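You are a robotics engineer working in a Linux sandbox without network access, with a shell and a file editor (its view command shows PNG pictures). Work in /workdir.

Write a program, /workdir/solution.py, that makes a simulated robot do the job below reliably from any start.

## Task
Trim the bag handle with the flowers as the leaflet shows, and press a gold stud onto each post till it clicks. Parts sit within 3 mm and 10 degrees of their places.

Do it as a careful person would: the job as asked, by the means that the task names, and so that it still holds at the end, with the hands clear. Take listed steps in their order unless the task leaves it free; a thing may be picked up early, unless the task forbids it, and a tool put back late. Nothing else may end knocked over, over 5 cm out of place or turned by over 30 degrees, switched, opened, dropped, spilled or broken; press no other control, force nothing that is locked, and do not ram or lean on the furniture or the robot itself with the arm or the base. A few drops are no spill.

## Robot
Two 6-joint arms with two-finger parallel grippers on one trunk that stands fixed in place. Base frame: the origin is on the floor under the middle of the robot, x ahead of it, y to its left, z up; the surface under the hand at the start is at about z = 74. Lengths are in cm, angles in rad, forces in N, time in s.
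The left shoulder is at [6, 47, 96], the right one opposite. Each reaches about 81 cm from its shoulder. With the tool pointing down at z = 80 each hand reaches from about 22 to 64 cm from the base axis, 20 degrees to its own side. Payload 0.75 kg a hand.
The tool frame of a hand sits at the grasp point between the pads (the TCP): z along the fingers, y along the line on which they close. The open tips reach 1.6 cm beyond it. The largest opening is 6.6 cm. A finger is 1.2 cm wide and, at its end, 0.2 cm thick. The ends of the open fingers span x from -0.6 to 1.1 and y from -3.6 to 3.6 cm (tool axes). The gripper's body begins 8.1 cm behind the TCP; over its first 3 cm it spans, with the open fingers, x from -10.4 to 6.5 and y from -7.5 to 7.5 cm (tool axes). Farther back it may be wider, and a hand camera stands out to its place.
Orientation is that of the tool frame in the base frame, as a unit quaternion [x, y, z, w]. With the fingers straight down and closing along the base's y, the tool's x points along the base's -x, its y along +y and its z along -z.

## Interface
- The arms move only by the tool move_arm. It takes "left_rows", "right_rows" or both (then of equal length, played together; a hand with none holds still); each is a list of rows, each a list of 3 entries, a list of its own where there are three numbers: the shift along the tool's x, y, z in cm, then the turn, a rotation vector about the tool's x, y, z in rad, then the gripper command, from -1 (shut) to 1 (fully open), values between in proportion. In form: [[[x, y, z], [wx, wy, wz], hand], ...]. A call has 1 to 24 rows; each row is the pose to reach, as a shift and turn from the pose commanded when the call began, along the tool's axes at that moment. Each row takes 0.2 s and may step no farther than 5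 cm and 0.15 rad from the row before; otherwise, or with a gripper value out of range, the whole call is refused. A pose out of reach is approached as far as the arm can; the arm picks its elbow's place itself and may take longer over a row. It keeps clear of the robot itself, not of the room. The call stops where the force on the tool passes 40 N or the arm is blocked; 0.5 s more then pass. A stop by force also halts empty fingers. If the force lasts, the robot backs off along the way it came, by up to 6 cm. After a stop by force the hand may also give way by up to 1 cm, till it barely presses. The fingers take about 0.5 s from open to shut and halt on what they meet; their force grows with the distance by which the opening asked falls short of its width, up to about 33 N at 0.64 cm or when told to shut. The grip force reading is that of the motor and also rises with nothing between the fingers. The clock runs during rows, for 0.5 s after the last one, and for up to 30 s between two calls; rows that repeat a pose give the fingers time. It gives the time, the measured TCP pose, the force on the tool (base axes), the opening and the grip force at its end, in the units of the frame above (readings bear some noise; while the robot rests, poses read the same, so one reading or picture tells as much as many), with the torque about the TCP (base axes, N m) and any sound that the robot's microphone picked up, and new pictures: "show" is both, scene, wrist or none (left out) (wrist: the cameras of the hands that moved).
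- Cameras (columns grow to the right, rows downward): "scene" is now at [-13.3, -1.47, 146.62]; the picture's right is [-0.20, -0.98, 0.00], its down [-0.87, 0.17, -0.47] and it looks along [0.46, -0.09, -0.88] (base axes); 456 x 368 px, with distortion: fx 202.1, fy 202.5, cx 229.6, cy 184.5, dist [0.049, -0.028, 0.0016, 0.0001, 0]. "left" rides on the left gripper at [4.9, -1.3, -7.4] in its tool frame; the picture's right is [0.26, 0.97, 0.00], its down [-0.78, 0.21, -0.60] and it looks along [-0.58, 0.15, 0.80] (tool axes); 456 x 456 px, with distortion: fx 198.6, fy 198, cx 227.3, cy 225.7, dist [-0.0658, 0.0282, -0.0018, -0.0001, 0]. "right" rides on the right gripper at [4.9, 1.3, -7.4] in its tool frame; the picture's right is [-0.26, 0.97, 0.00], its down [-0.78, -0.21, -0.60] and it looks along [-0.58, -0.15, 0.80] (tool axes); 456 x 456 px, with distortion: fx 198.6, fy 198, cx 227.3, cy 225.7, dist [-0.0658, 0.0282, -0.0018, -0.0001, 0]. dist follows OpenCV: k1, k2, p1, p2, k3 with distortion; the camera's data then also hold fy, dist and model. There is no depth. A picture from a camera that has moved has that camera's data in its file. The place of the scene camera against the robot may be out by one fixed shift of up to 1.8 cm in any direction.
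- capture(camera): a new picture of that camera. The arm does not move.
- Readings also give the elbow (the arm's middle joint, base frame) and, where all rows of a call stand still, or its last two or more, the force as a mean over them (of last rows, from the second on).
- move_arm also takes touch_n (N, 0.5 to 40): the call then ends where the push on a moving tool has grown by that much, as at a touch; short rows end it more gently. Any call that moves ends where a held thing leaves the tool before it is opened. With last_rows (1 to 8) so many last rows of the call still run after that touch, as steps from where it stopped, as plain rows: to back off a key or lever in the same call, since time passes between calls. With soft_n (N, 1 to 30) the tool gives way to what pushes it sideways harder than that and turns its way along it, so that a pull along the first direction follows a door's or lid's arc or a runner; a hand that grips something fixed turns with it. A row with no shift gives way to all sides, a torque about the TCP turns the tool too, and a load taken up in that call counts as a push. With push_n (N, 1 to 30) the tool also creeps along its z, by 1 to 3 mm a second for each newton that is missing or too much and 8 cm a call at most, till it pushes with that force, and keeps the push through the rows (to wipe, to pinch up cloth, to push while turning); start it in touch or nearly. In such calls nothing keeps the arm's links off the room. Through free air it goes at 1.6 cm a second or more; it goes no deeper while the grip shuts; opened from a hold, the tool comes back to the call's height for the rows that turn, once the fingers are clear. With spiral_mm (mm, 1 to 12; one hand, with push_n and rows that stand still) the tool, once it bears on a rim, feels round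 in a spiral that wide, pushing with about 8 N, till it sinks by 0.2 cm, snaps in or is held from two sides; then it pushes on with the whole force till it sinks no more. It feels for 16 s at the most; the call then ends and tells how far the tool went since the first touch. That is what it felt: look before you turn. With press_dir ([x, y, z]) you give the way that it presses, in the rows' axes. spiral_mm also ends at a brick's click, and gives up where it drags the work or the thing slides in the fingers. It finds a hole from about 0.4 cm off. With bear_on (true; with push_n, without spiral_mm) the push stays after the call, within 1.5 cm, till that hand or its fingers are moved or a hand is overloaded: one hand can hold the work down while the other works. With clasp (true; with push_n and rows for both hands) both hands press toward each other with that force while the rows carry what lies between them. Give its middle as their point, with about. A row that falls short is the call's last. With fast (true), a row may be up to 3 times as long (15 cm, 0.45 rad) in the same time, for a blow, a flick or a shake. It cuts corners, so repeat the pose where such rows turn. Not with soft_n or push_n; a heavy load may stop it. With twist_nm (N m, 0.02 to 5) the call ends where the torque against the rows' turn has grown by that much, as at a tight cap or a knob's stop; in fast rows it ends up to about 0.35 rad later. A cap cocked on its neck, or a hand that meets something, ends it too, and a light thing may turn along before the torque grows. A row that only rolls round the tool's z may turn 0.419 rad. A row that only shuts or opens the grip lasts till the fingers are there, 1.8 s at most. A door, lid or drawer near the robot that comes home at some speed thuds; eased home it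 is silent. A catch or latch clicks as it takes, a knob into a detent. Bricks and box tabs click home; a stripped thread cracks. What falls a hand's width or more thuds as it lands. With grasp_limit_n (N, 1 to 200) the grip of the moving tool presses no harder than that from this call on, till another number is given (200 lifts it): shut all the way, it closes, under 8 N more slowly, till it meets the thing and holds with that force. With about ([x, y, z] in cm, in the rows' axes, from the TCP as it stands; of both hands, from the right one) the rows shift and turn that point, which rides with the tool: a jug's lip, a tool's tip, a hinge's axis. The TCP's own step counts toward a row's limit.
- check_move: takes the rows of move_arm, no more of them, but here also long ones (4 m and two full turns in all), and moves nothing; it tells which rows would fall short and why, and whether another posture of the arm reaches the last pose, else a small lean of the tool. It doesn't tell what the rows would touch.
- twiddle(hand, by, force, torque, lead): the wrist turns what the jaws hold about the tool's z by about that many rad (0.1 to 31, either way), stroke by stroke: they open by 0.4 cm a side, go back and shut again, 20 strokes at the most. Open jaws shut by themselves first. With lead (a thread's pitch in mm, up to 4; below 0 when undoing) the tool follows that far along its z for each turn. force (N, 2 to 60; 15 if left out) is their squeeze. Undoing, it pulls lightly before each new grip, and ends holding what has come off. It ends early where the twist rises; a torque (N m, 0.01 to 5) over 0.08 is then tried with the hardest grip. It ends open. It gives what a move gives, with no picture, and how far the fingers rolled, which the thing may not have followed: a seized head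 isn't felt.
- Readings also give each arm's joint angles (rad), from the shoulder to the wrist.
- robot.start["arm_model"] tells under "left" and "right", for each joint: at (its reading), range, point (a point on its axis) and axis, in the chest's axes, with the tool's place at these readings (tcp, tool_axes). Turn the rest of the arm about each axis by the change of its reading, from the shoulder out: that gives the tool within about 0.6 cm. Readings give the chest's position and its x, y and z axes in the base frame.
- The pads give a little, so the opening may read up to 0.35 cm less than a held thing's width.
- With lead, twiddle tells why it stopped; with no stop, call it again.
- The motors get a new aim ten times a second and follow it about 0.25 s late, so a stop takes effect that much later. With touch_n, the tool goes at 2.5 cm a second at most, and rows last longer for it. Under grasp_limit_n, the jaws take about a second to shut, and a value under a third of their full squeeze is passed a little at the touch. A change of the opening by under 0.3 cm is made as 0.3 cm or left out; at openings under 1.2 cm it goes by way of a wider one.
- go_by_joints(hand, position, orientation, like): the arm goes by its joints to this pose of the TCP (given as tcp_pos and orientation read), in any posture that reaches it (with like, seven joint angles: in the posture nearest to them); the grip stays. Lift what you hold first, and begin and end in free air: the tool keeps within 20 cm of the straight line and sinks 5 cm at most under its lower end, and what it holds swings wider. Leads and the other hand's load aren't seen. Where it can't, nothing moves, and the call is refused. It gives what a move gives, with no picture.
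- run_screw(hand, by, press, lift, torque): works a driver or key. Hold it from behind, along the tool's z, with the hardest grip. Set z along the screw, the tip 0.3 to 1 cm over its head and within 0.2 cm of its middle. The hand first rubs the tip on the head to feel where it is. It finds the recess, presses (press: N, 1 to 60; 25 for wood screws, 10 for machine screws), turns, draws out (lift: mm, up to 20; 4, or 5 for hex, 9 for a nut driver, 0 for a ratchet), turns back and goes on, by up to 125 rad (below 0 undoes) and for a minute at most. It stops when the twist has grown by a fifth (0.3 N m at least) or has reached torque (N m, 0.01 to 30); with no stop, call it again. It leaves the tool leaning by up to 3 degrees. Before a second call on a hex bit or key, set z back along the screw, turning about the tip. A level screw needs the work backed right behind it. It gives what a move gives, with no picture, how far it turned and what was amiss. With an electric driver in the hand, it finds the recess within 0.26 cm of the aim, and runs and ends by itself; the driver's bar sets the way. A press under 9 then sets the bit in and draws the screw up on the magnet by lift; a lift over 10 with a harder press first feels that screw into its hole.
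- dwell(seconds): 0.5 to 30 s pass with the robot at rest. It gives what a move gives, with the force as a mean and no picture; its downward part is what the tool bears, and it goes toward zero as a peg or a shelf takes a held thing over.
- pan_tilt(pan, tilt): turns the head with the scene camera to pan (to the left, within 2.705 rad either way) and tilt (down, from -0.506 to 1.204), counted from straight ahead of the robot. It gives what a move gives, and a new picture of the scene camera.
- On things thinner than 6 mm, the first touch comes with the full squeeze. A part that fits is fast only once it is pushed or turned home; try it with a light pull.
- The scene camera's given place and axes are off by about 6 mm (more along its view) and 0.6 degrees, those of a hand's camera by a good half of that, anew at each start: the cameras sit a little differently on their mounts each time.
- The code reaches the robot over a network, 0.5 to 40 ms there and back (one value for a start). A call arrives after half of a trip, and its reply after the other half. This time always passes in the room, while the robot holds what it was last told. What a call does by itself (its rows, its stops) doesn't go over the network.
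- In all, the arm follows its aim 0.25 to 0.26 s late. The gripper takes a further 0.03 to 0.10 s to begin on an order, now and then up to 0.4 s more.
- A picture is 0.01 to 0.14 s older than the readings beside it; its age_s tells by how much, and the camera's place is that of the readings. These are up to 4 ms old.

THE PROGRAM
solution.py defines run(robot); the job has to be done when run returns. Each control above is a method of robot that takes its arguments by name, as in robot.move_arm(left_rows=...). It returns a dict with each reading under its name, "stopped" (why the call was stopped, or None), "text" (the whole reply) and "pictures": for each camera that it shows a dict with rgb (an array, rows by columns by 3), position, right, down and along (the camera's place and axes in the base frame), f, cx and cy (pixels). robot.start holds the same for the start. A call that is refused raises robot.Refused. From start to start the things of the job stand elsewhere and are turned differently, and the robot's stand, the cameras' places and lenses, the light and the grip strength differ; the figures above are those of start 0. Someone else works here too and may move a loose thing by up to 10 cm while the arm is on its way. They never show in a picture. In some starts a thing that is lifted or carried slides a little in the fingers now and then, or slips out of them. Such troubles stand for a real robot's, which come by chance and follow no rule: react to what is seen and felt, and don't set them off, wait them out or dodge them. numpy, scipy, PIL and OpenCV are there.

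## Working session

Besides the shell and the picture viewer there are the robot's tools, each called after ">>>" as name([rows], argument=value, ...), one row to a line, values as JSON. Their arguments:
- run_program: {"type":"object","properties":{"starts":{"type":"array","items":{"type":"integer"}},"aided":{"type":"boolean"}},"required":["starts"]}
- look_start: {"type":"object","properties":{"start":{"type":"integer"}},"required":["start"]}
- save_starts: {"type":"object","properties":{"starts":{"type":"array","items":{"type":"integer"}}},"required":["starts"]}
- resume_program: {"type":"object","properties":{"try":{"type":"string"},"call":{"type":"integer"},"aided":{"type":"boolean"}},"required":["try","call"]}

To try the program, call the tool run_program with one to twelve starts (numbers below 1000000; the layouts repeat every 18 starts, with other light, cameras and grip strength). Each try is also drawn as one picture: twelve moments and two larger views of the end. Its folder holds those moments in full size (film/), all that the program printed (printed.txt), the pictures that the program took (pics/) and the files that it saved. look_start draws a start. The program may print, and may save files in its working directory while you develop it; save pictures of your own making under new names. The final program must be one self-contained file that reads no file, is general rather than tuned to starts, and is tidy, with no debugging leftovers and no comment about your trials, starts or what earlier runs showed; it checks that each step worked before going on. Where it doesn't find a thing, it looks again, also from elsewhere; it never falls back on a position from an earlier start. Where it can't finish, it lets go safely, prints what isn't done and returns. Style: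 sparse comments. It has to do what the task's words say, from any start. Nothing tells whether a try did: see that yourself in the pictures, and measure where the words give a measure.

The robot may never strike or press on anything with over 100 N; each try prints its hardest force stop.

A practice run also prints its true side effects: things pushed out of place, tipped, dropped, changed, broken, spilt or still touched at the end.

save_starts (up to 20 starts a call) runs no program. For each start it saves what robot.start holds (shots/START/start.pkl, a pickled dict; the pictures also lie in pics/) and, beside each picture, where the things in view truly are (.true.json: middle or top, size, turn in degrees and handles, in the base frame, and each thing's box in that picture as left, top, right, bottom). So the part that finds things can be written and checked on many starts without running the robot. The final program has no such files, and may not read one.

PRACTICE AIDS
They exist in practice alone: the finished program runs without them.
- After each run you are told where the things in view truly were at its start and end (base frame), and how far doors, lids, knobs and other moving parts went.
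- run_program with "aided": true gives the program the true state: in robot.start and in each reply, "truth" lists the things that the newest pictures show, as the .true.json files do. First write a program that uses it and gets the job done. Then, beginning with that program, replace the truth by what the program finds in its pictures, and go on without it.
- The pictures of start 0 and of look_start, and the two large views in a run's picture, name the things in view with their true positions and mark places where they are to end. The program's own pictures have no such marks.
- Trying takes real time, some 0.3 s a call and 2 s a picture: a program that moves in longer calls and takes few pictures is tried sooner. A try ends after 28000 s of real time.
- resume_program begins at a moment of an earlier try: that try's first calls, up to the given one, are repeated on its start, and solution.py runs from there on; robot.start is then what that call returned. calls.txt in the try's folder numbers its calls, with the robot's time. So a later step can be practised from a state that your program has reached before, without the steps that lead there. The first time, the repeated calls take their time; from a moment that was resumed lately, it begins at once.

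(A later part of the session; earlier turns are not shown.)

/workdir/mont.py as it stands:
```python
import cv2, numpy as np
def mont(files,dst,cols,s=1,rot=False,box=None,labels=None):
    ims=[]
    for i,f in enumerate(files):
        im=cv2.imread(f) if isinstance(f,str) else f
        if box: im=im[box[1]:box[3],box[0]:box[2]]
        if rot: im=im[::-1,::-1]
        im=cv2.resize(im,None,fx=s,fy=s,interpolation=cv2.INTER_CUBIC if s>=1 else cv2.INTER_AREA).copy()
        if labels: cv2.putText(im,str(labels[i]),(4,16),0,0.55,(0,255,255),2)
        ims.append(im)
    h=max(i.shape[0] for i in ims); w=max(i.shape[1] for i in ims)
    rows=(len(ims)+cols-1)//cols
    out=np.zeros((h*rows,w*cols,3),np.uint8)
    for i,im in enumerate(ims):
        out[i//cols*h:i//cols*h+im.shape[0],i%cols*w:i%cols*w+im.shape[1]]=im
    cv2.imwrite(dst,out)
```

```bash
cd /workdir; cat runs/006_start8/printed.txt; python3 -c "
from base import *
from mont import *
st,L=pickle.load(open('runs/006_start8/log.pkl','rb'))
for e in L:
    if not e['tag']: continue
    s=e['side']; q=np.array(e['r'][s+'_joint angles'])[J]
    print(s[0],e['tag'],(q*1000).round().astype(int),((q-e['q'])*1000).round().astype(int),e['r'][s+'_tcp_pos'])
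P=[(i,e['r']['pictures'][e['side']]['rgb'][...,::-1]) for i,e in enumerate(L) if e['r'].get('pictures') and not e['tag']]
mont([p[1] for p in P],'v/a.png',7,0.62,rot=True,labels=[p[0] for p in P])
"
```

```text
!! None ['right hand out of reach, approached as far as the arm can: row 2 (row 2: joint 2 at its end (1 is at the shoulder); short by 1.6 cm and 0.105 rad)']
!! stopped in row 2 (right hand): the force on the tool passed its limit at 40 N (the readings are from after the stop); the commanded pose is now the measured one []
!! None ["right hand out of reach, approached as far as the arm can: row 5 (row 5: the arm would meet the robot's body; short by 0.6 cm and 0.035 rad)"]
!! None ["right hand out of reach, approached as far as the arm can: row 1 (row 1: the arm would meet the robot's body; short by 1.9 cm and 0.0 rad)"]
!! None ["right hand out of reach, approached as far as the arm can: row 1 (row 1: the arm would meet the robot's body; short by 0.7 cm and 0.0 rad)"]
l fine [ 761  764 1290  -28  803   80] [-2  3 10 -5 -3  3] [47.73, 7.82, 80.41]
l fine [ 761  766 1292  -23  805   80] [-4  5 10 -2 -3  1] [47.54, 7.84, 80.23]
l fine [ 764  766 1293  -23  805   82] [-3  5  9 -4 -5  1] [47.46, 7.77, 80.17]
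l fine [ 766  768 1293  -19  806   82] [-3  7  7 -2 -6 -1] [47.26, 7.66, 80.14]
l fine [ 768  768 1299  -19  806   84] [-3  7 11 -4 -8 -1] [47.03, 7.73, 79.92]
l fine [ 770  768 1299  -14  817   84] [-3  7  9 -1  1 -3] [46.79, 7.75, 79.86]
l fine [ 770  768 1299  -14  817   84] [-5  7  7 -3 -1 -5] [46.77, 7.73, 79.85]
l fine [ 771  771 1299   -9  826   84] [-6 10  5  0  6 -7] [46.48, 7.76, 79.62]
l fine [ 775  771 1299   -9  826   87] [-4 10  3 -2  4 -6] [46.35, 7.62, 79.62]
l fine [ 778  771 1304   -9  822   89] [-3 10  6 -4 -2 -6] [46.19, 7.59, 79.47]
l fine [ 782  771 1304   -9  826   96] [-1 10  4 -6  0 -1] [45.97, 7.47, 79.47]
l fine [ 782  771 1304   -3  834   98] [-3 10  2 -2  6 -1] [45.81, 7.54, 79.42]
l fine [ 785  771 1304   -3  836   98] [-2 10  0 -4  6 -3] [45.65, 7.44, 79.41]
l fine [ 785  771 1309   -2  833   99] [-4 10  3 -5  1 -4] [45.51, 7.49, 79.2]
l fine [ 789  771 1309    2  836  103] [-2 10  1 -3  2 -2] [45.36, 7.4, 79.18]
l dwell [ 789  773 1311    0  836  103] [-2 12  3 -5  2 -2] [45.33, 7.42, 79.13]
l dwell [ 789  773 1311    0  836  103] [-2 12  3 -5  2 -2] [45.28, 7.43, 79.09]
l dwell [ 789  773 1312    0  834  103] [-2 12  4 -5  0 -2] [45.25, 7.44, 79.06]
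l dwell [ 789  773 1312    0  834  103] [-2 12  4 -5  0 -2] [45.22, 7.46, 79.04]
l one [ 789  773 1312    0  836  103] [-2 12  4 -5  4 -2] [45.21, 7.47, 79.03]
l one [ 789  773 1312    0  836  103] [-2 12  4 -5  6 -2] [45.2, 7.47, 79.02]
l one [ 789  773 1314    0  833  103] [-2 12  6 -5  5 -2] [45.21, 7.47, 78.99]
l one [ 789  773 1314    0  833  103] [-2 12  6 -5  7 -2] [45.2, 7.47, 78.99]
l one [ 789  773 1312    0  834  105] [-2 12  4 -5 10  0] [45.22, 7.45, 79.01]
l one [ 789  773 1312    0  834  105] [-2 12  4 -5 12  0] [45.23, 7.44, 79.03]
l one [ 789  773 1312    9  827  105] [-2 12  4  4  7  0] [45.24, 7.24, 79.07]
l one [ 789  773 1312    9  827  105] [-2 12  4  4  9  0] [45.24, 7.24, 79.07]
l one [ 789  775 1312    9  827  105] [-2 14  4  4 11  0] [45.24, 7.24, 79.06]
l one [ 789  775 1312    3  819  106] [-2 14  4 -2  5  1] [45.41, 7.17, 79.08]
l one [ 789  775 1312    3  819  106] [-2 14  4 -2  7  1] [45.4, 7.17, 79.07]
```

View /workdir/v/a.png

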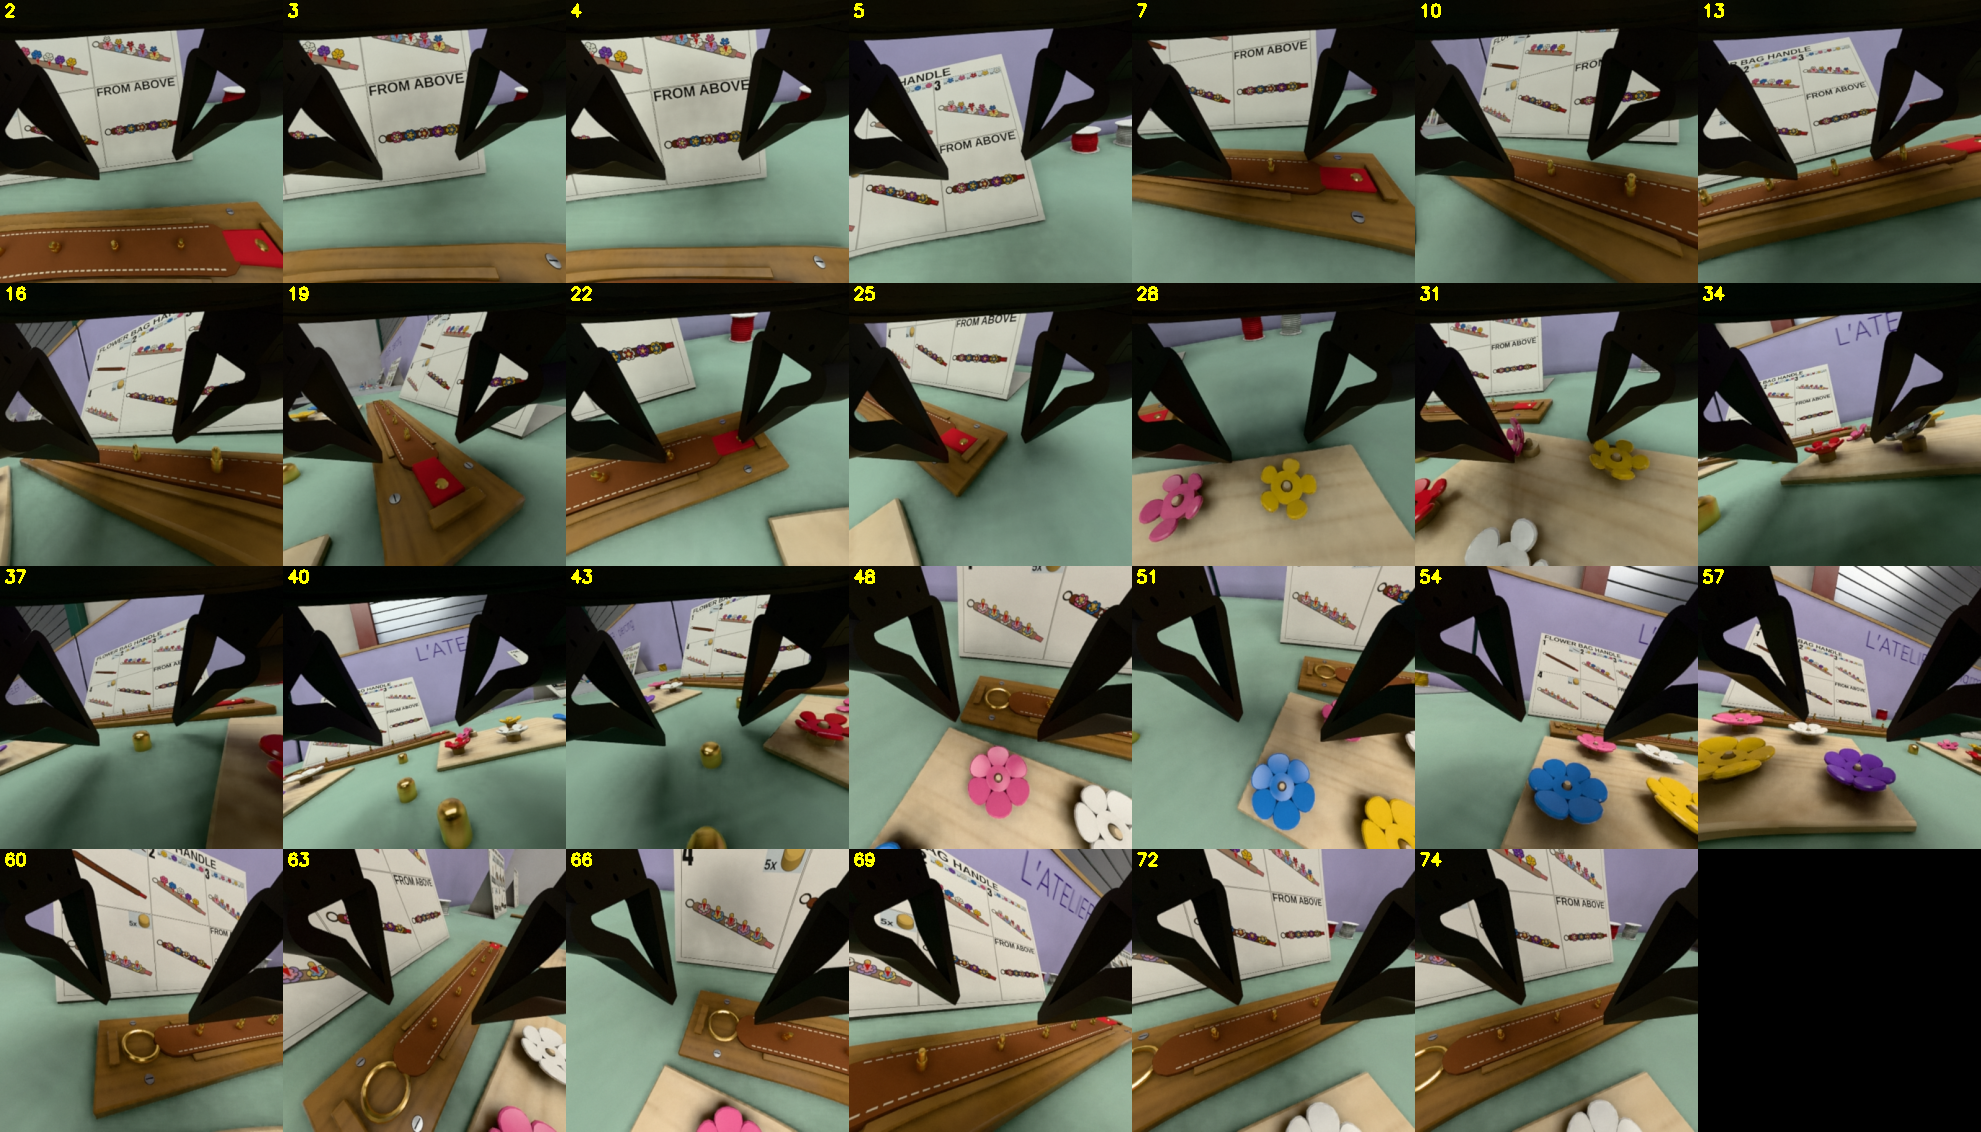

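```bash
cd /workdir; cat > cam.py <<'E'
from base import *
import cv2
class Cam:
    def __init__(s,p):
        s.rgb=p['rgb']; s.t=np.array(p['position'],float)
        s.R=Rot.from_matrix(np.array([p['right'],p['down'],p['along']]).T).as_matrix()
        s.f=np.array([p['f'],p.get('fy',p['f'])]); s.c=np.array([p['cx'],p['cy']]); s.d=np.array(p.get('dist',np.zeros(5)),float)
    def pc(s,X):
        x=X[...,0]/X[...,2];y=X[...,1]/X[...,2];r=x*x+y*y;k1,k2,p1,p2,k3=s.d
        g=1+r*(k1+r*(k2+r*k3))
        return np.stack([x*g+2*p1*x*y+p2*(r+2*x*x),y*g+p1*(r+2*y*y)+2*p2*x*y],-1)*s.f+s.c
    def proj(s,X): return s.pc((np.asarray(X)-s.t)@s.R)
    def ray(s,uv):
        uv=np.asarray(uv,float);K=np.array([[s.f[0],0,s.c[0]],[0,s.f[1],s.c[1]],[0,0,1]])
        n=cv2.undistortPointsIter(uv.reshape(-1,1,2),K,s.d,None,None,(3,30,1e-9)).reshape(uv.shape)
        return np.concatenate([n,np.ones(n.shape[:-1]+(1,))],-1)@s.R.T
    def hit(s,uv,z):
        d=s.ray(uv); return s.t+d*((z-s.t[2])/d[...,2])[...,None]
    def rect(s,o,ex,ey,w,h,ppc):
        u,v=np.meshgrid((np.arange(int(w*ppc))+.5)/ppc-w/2,(np.arange(int(h*ppc))+.5)/ppc-h/2)
        uv=s.proj(np.array(o)+u[...,None]*np.array(ex)+v[...,None]*np.array(ey)).astype(np.float32)
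        return cv2.remap(s.rgb,uv[...,0],uv[...,1],cv2.INTER_CUBIC)
def load(run):
    st,L=pickle.load(open(f'runs/{run}/log.pkl','rb'))
    return st,L,{i:Cam(e['r']['pictures'][e['side']]) for i,e in enumerate(L) if e['r'].get('pictures') and e['side'] in e['r']['pictures']}
E
python3 -c "
from cam import *
from mont import *
st,L,C=load('006_start8')
def cr(i,x0,y0,x1,y1,s):
    im=C[i].rgb[::-1,::-1,::-1][y0:y1,x0:x1]; im=np.clip(im*1.35,0,255).astype(np.uint8)
    return cv2.resize(im,None,fx=s,fy=s,interpolation=cv2.INTER_LANCZOS4)
mont([cr(3,150,190,290,250,10),cr(4,150,195,290,255,10)],'v/a.png',1)
mont([cr(40,170,310,320,456,4),cr(34,150,170,400,290,2.4),cr(57,190,270,340,380,4),cr(69,90,290,170,370,7),cr(13,220,210,300,290,7),cr(48,170,280,300,410,4.5),cr(28,190,260,310,390,4.5),cr(10,310,250,390,330,7)],'v/b.png',3)
"
```

```text
(no output)
```

View /workdir/v/a.png

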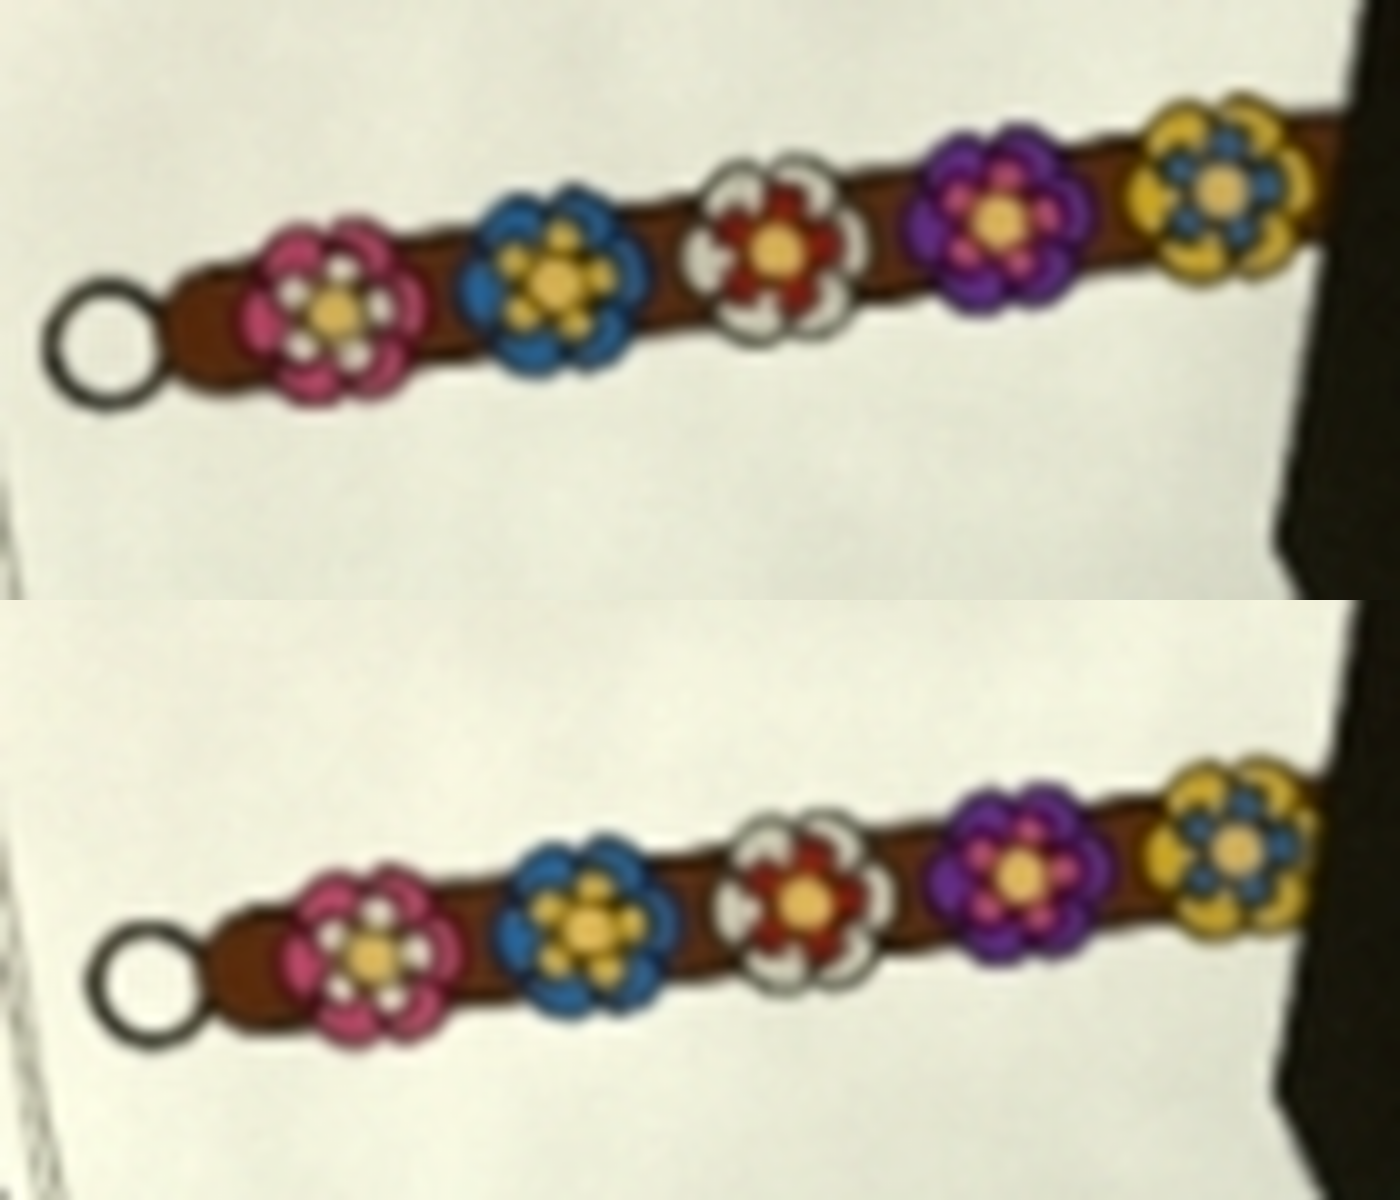

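View /workdir/v/b.png

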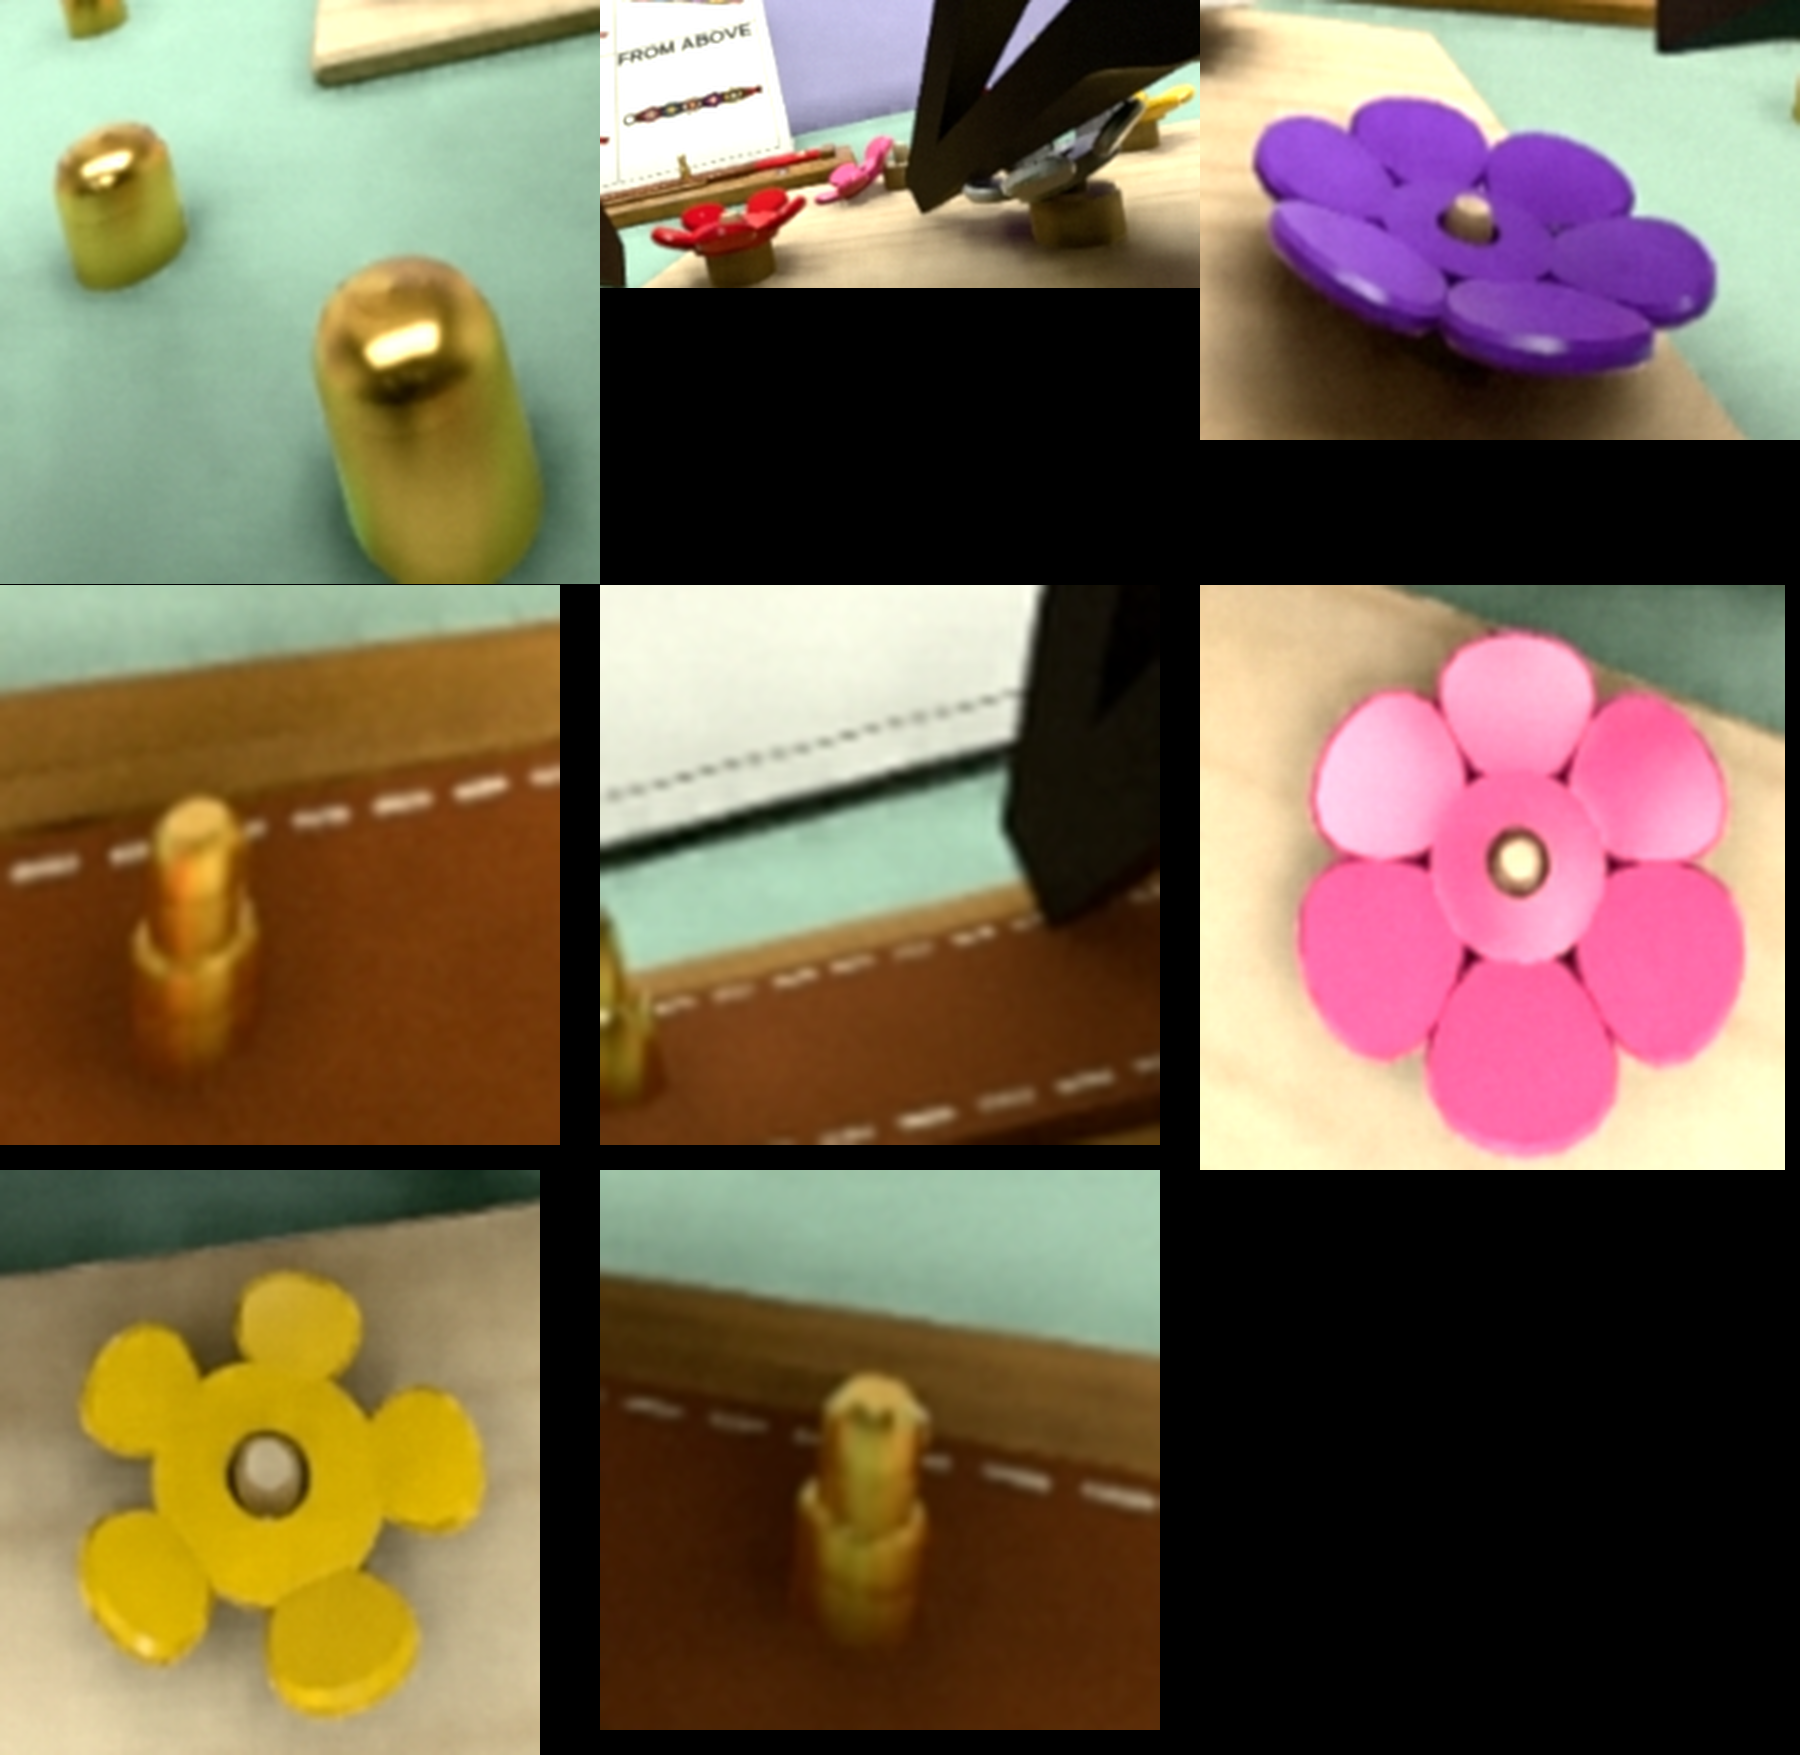

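```bash
cd /workdir; python3 -c "
from cam import *
from mont import *
st,L,C=load('006_start8')
L3=pickle.load(open('runs/003_start8/log.pkl','rb'))
cs=[Cam(L3[4]['pictures']['left']),Cam(L3[-1]['pictures']['right']) if L3[-1].get('pictures') else Cam(L3[-2]['pictures']['right']),C[2],C[63],C[22]]
ims=[]
for c in cs:
    im=c.rect([49.5,2,75.3],[0,-1,0],[-1,0,0],46,9.5,40)[...,::-1]
    im=np.clip(im*1.3,0,255).astype(np.uint8)
    for y in range(-22,23,2):
        cv2.line(im,(int((y+23)*40),0),(int((y+23)*40),10),(255,255,255)); cv2.putText(im,str(y),(int((y+23)*40)-8,24),0,.45,(255,255,255))
        cv2.circle(im,(int((y+23)*40),190),1,(255,255,0))
    ims.append(im)
mont(ims[:4],'v/a.png',1)
"
```

```text
(no output)
```

View /workdir/v/a.png

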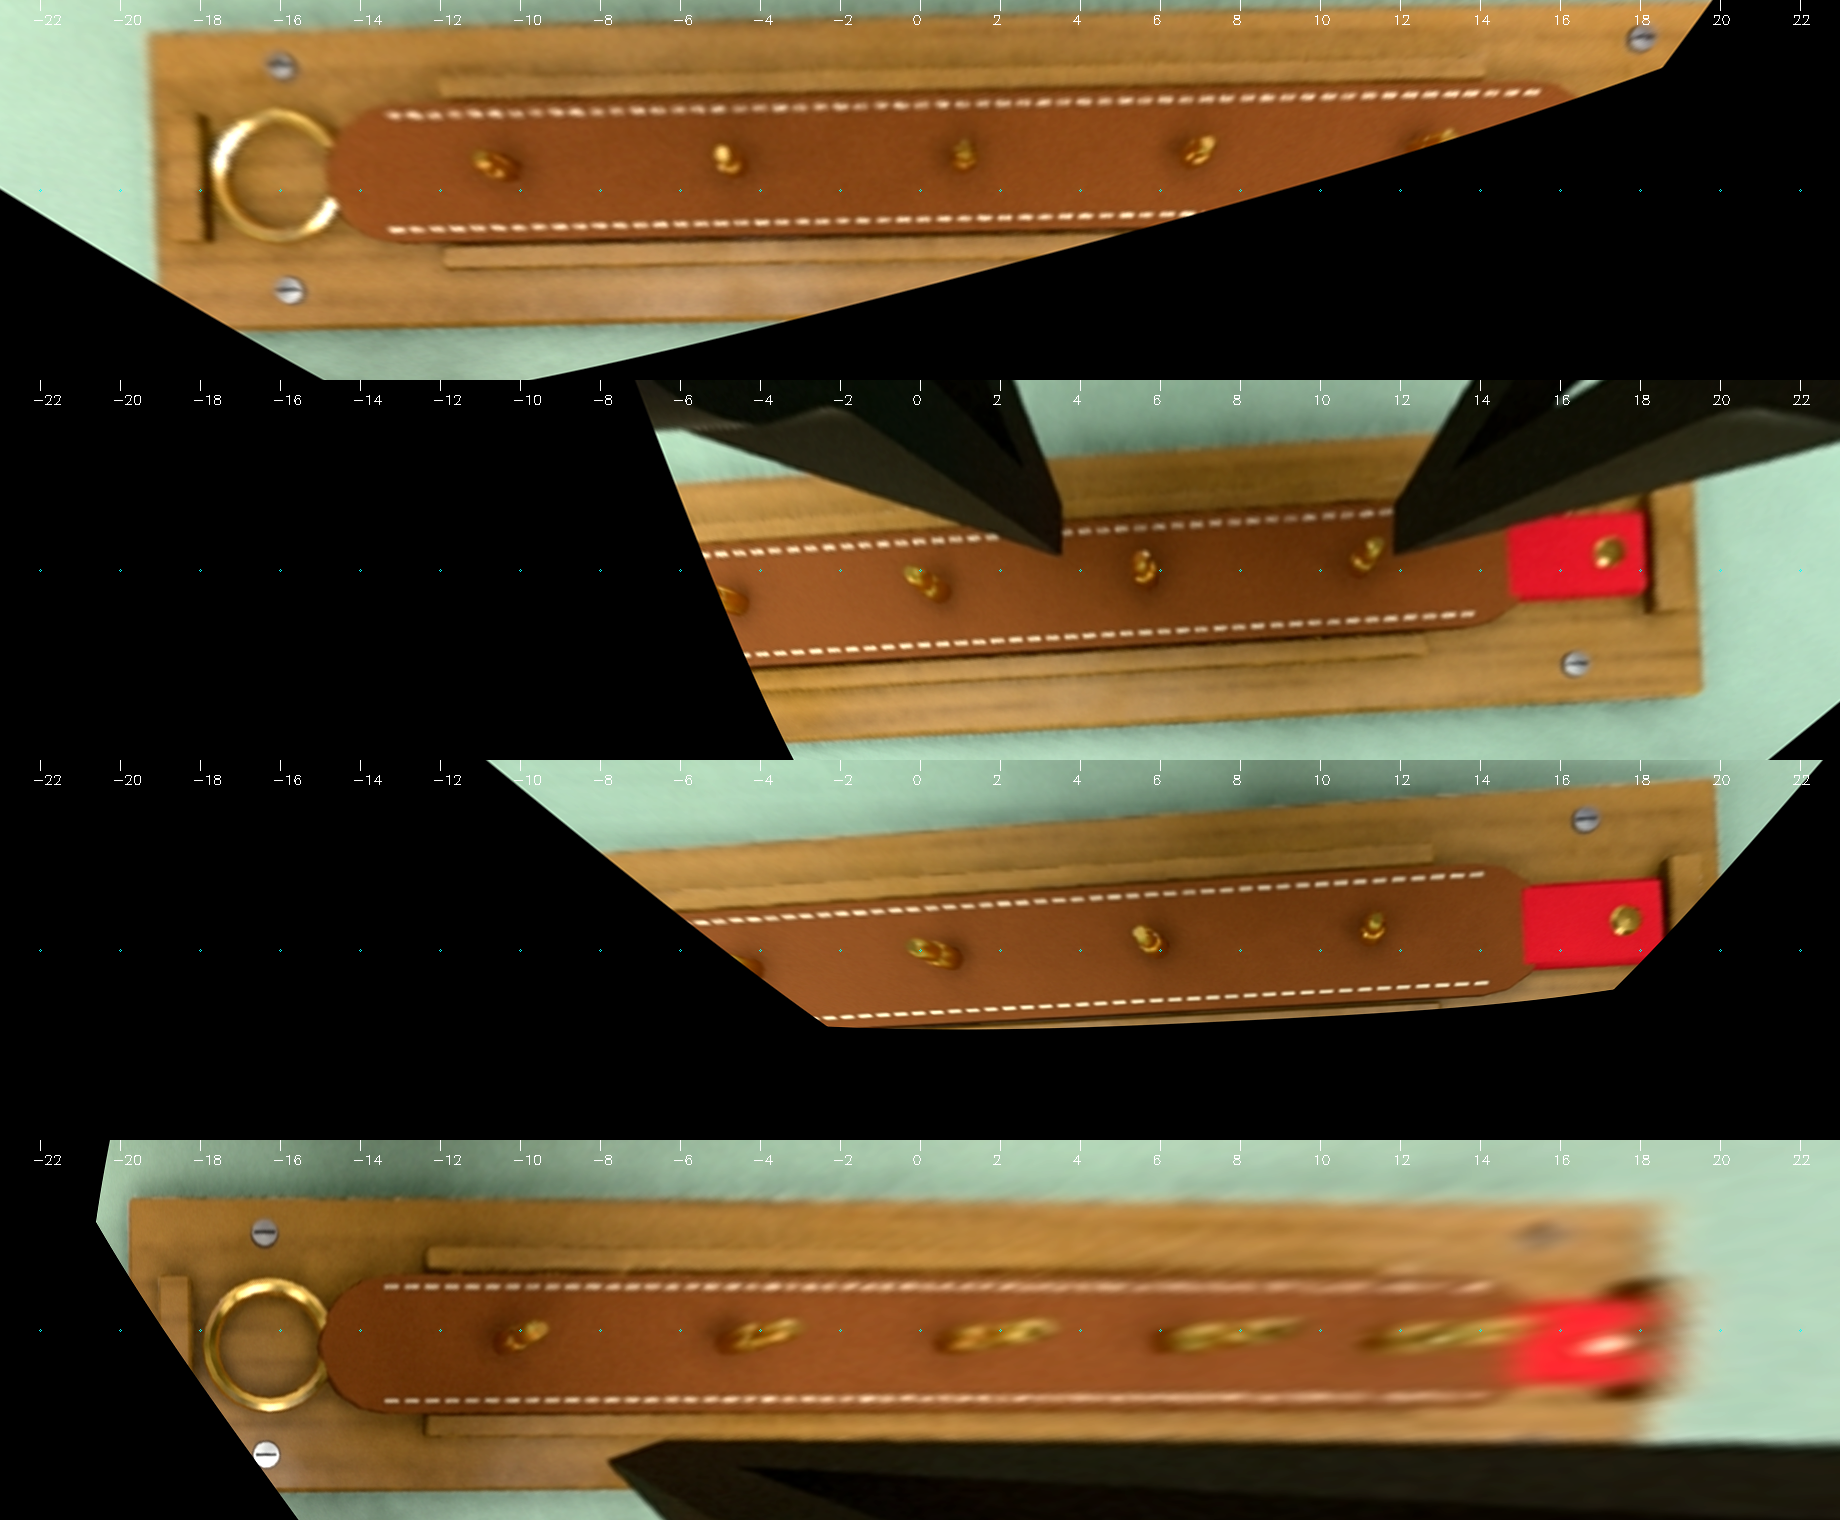

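```bash
cd /workdir; cat > col.py <<'E'
from cam import *
import json
names=['Lpink','Lblue','Lwhite','Lpurple','Lyellow','Swhite','Syellow','Sred','Spink','Sblue']
S={}
for i in range(18):
    st=pickle.load(open(f'shots/{i}/start.pkl','rb'))
    for c in ['left','right','scene']:
        im=st['pictures'][c]['rgb'].astype(float)
        l=np.log(im+4); a=l[...,0]-l[...,1]; b=l[...,2]-l[...,1]
        m=(a<-.08)&(b<.06)&(b>-.35)&(im[...,1]>60)&(a>-.5)
        t=np.median(im[m],0)
        S.setdefault((c!='scene','table'),[]).append(np.r_[np.log(t[[0,2]]+4)-np.log(t[1]+4),t[1]])
        T=json.load(open(f'shots/{i}/pics/000_{c}.true.json'))['things']
        F=[x for x in T if 'flower' in x['name']]
        for n,x in list(zip(names,F))+[('stud',x) for x in T if x['name']=='press stud']+[('board',x) for x in T if 'board' in x['name']]:
            if 'box' not in x: continue
            x0,y0,x1,y1=x['box']
            if min(x0,y0)<0 or x1>455: continue
            w,h=x1-x0,y1-y0
            p=im[int(y0+h*.3):int(y1-h*.3)+1,int(x0+w*.3):int(x1-w*.3)+1].reshape(-1,3)
            p=np.median(p,0); lp=np.log(p+4)-np.log(t+4)
            if p.max()<40: continue
            S.setdefault((c!='scene',n),[]).append([lp[0]-lp[1],lp[2]-lp[1],lp[1]])
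for k in sorted(S):
    v=np.array(S[k]); print(k,len(v),*[np.percentile(v[:,j],[3,50,97]).round(2) for j in range(3)])
E
python3 col.py
```

```text
(False, 'Lblue') 18 [-0.68 -0.46 -0.23] [0.48 0.55 0.58] [-0.4  -0.35 -0.28]
(False, 'Lpink') 18 [0.68 0.85 0.92] [0.3  0.39 0.44] [-0.58 -0.51 -0.43]
(False, 'Lpurple') 18 [0.54 0.63 0.67] [0.76 0.87 0.93] [-0.85 -0.75 -0.64]
(False, 'Lwhite') 18 [0.15 0.18 0.2 ] [0.06 0.07 0.09] [0.09 0.17 0.28]
(False, 'Lyellow') 18 [0.31 0.37 0.38] [-1.4  -0.94 -0.57] [-0.09 -0.02  0.08]
(False, 'Sblue') 18 [-0.43 -0.2  -0.09] [0.4  0.45 0.5 ] [-0.49 -0.41 -0.25]
(False, 'Spink') 17 [0.61 0.73 0.81] [0.2  0.27 0.31] [-0.58 -0.45 -0.34]
(False, 'Sred') 18 [0.88 1.16 1.54] [-0.1  -0.03  0.05] [-1.52 -1.02 -0.7 ]
(False, 'Swhite') 18 [0.16 0.2  0.22] [0.01 0.04 0.06] [0.05 0.12 0.2 ]
(False, 'Syellow') 18 [0.31 0.36 0.38] [-1.   -0.76 -0.47] [-0.1  -0.06  0.05]
(False, 'board') 20 [0.27 0.29 0.32] [-0.18 -0.11 -0.09] [-0.04 -0.    0.07]
(False, 'table') 18 [-0.22 -0.17 -0.12] [-0.14 -0.11 -0.06] [156.69 208.   227.47]
(True, 'Lblue') 16 [-0.71 -0.44 -0.09] [0.4  0.54 0.59] [-0.37 -0.32 -0.07]
(True, 'Lpink') 21 [0.67 0.89 1.02] [0.29 0.42 0.5 ] [-0.65 -0.52 -0.41]
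(True, 'Lpurple') 25 [0.38 0.55 0.69] [0.52 0.77 0.97] [-0.81 -0.65 -0.25]
(True, 'Lwhite') 26 [0.15 0.18 0.21] [0.06 0.07 0.12] [0.1  0.21 0.4 ]
(True, 'Lyellow') 20 [0.31 0.36 0.39] [-1.42 -0.89 -0.45] [-0.07  0.06  0.14]
(True, 'Sblue') 18 [-0.69 -0.42 -0.08] [0.39 0.53 0.61] [-0.45 -0.37  0.06]
(True, 'Spink') 25 [0.68 0.89 0.97] [0.26 0.4  0.47] [-0.62 -0.53 -0.19]
(True, 'Sred') 25 [0.63 1.63 2.11] [0.05 0.16 0.43] [-1.93 -1.37 -0.26]
(True, 'Swhite') 22 [0.16 0.19 0.21] [0.05 0.06 0.11] [0.08 0.19 0.45]
(True, 'Syellow') 21 [0.31 0.38 0.4 ] [-1.45 -0.97 -0.43] [-0.09 -0.02  0.27]
(True, 'board') 19 [0.24 0.3  0.33] [-0.15 -0.11 -0.06] [0.   0.04 0.36]
(True, 'stud') 115 [0.2  0.29 0.36] [-0.72 -0.41 -0.23] [-0.42 -0.28 -0.03]
(True, 'table') 36 [-0.23 -0.18 -0.12] [-0.15 -0.1  -0.06] [151.45 186.   221.  ]
```

```bash
cd /workdir; cat > fing.py <<'E'
from cam import *
from mont import *
ims=[]
for i,side in [(0,'left'),(5,'left'),(7,'right'),(15,'right')]:
    st=pickle.load(open(f'shots/{i}/start.pkl','rb'))
    c=Cam(st['pictures'][side]); p=np.array(st[side+'_tcp_pos']); R=Rot.from_quat(st[side+'_orientation']).as_matrix()
    s=4
    im=cv2.resize((255*(c.rgb[...,::-1]/255)**.5).astype(np.uint8),None,fx=s,fy=s,interpolation=cv2.INTER_CUBIC)
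    for sy in (-1,1):
        for x,y,z in [(.6,3.3,1.6),(-.6,3.3,1.6),(.6,3.5,1.6),(-.6,3.5,1.6),(0,3.3,0),(.6,3.3,0),(-.6,3.3,0)]:
            uv=(c.proj(p+R@[x,y*sy,z])+.5)*s
            cv2.circle(im,tuple(uv.astype(int)),3,(0,0,255),-1)
    ims.append(im[150*s:280*s,100*s:360*s][::-1,::-1])
mont(ims,'v/a.png',2,0.9)
for i in range(18):
    st=pickle.load(open(f'shots/{i}/start.pkl','rb')); o=[]
    for side in ['left','right']:
        c=Cam(st['pictures'][side]); p=np.array(st[side+'_tcp_pos']); R=Rot.from_quat(st[side+'_orientation']).as_matrix()
        o+=[R.T@(c.t-p),(R.T@c.R[:,2])]
    if i<6: print(*o,c.f,c.c,c.d)
E
python3 fing.py
```

```text
[ 4.991 -1.182 -7.305] [-0.578  0.154  0.802] [ 4.876  1.305 -7.355] [-0.577 -0.153  0.803] [198.6 198. ] [227.3 225.7] [-0.066  0.028 -0.002 -0.     0.   ]
[ 5.01  -1.303 -7.302] [-0.578  0.153  0.802] [ 4.886  1.295 -7.314] [-0.577 -0.152  0.803] [198.6 198. ] [227.3 225.7] [-0.066  0.028 -0.002 -0.     0.   ]
[ 4.72 -1.31 -7.31] [-0.575  0.153  0.804] [ 4.839  1.301 -7.317] [-0.576 -0.153  0.803] [198.6 198. ] [227.3 225.7] [-0.066  0.028 -0.002 -0.     0.   ]
[ 4.998 -1.257 -7.313] [-0.575  0.154  0.804] [ 4.863  1.307 -7.33 ] [-0.575 -0.153  0.804] [198.6 198. ] [227.3 225.7] [-0.066  0.028 -0.002 -0.     0.   ]
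[ 4.778 -1.187 -7.3  ] [-0.577  0.152  0.802] [ 4.833  1.356 -7.316] [-0.577 -0.154  0.802] [198.6 198. ] [227.3 225.7] [-0.066  0.028 -0.002 -0.     0.   ]
[ 4.726 -1.206 -7.319] [-0.576  0.153  0.803] [ 4.818  1.316 -7.336] [-0.577 -0.154  0.802] [198.6 198. ] [227.3 225.7] [-0.066  0.028 -0.002 -0.     0.   ]
```

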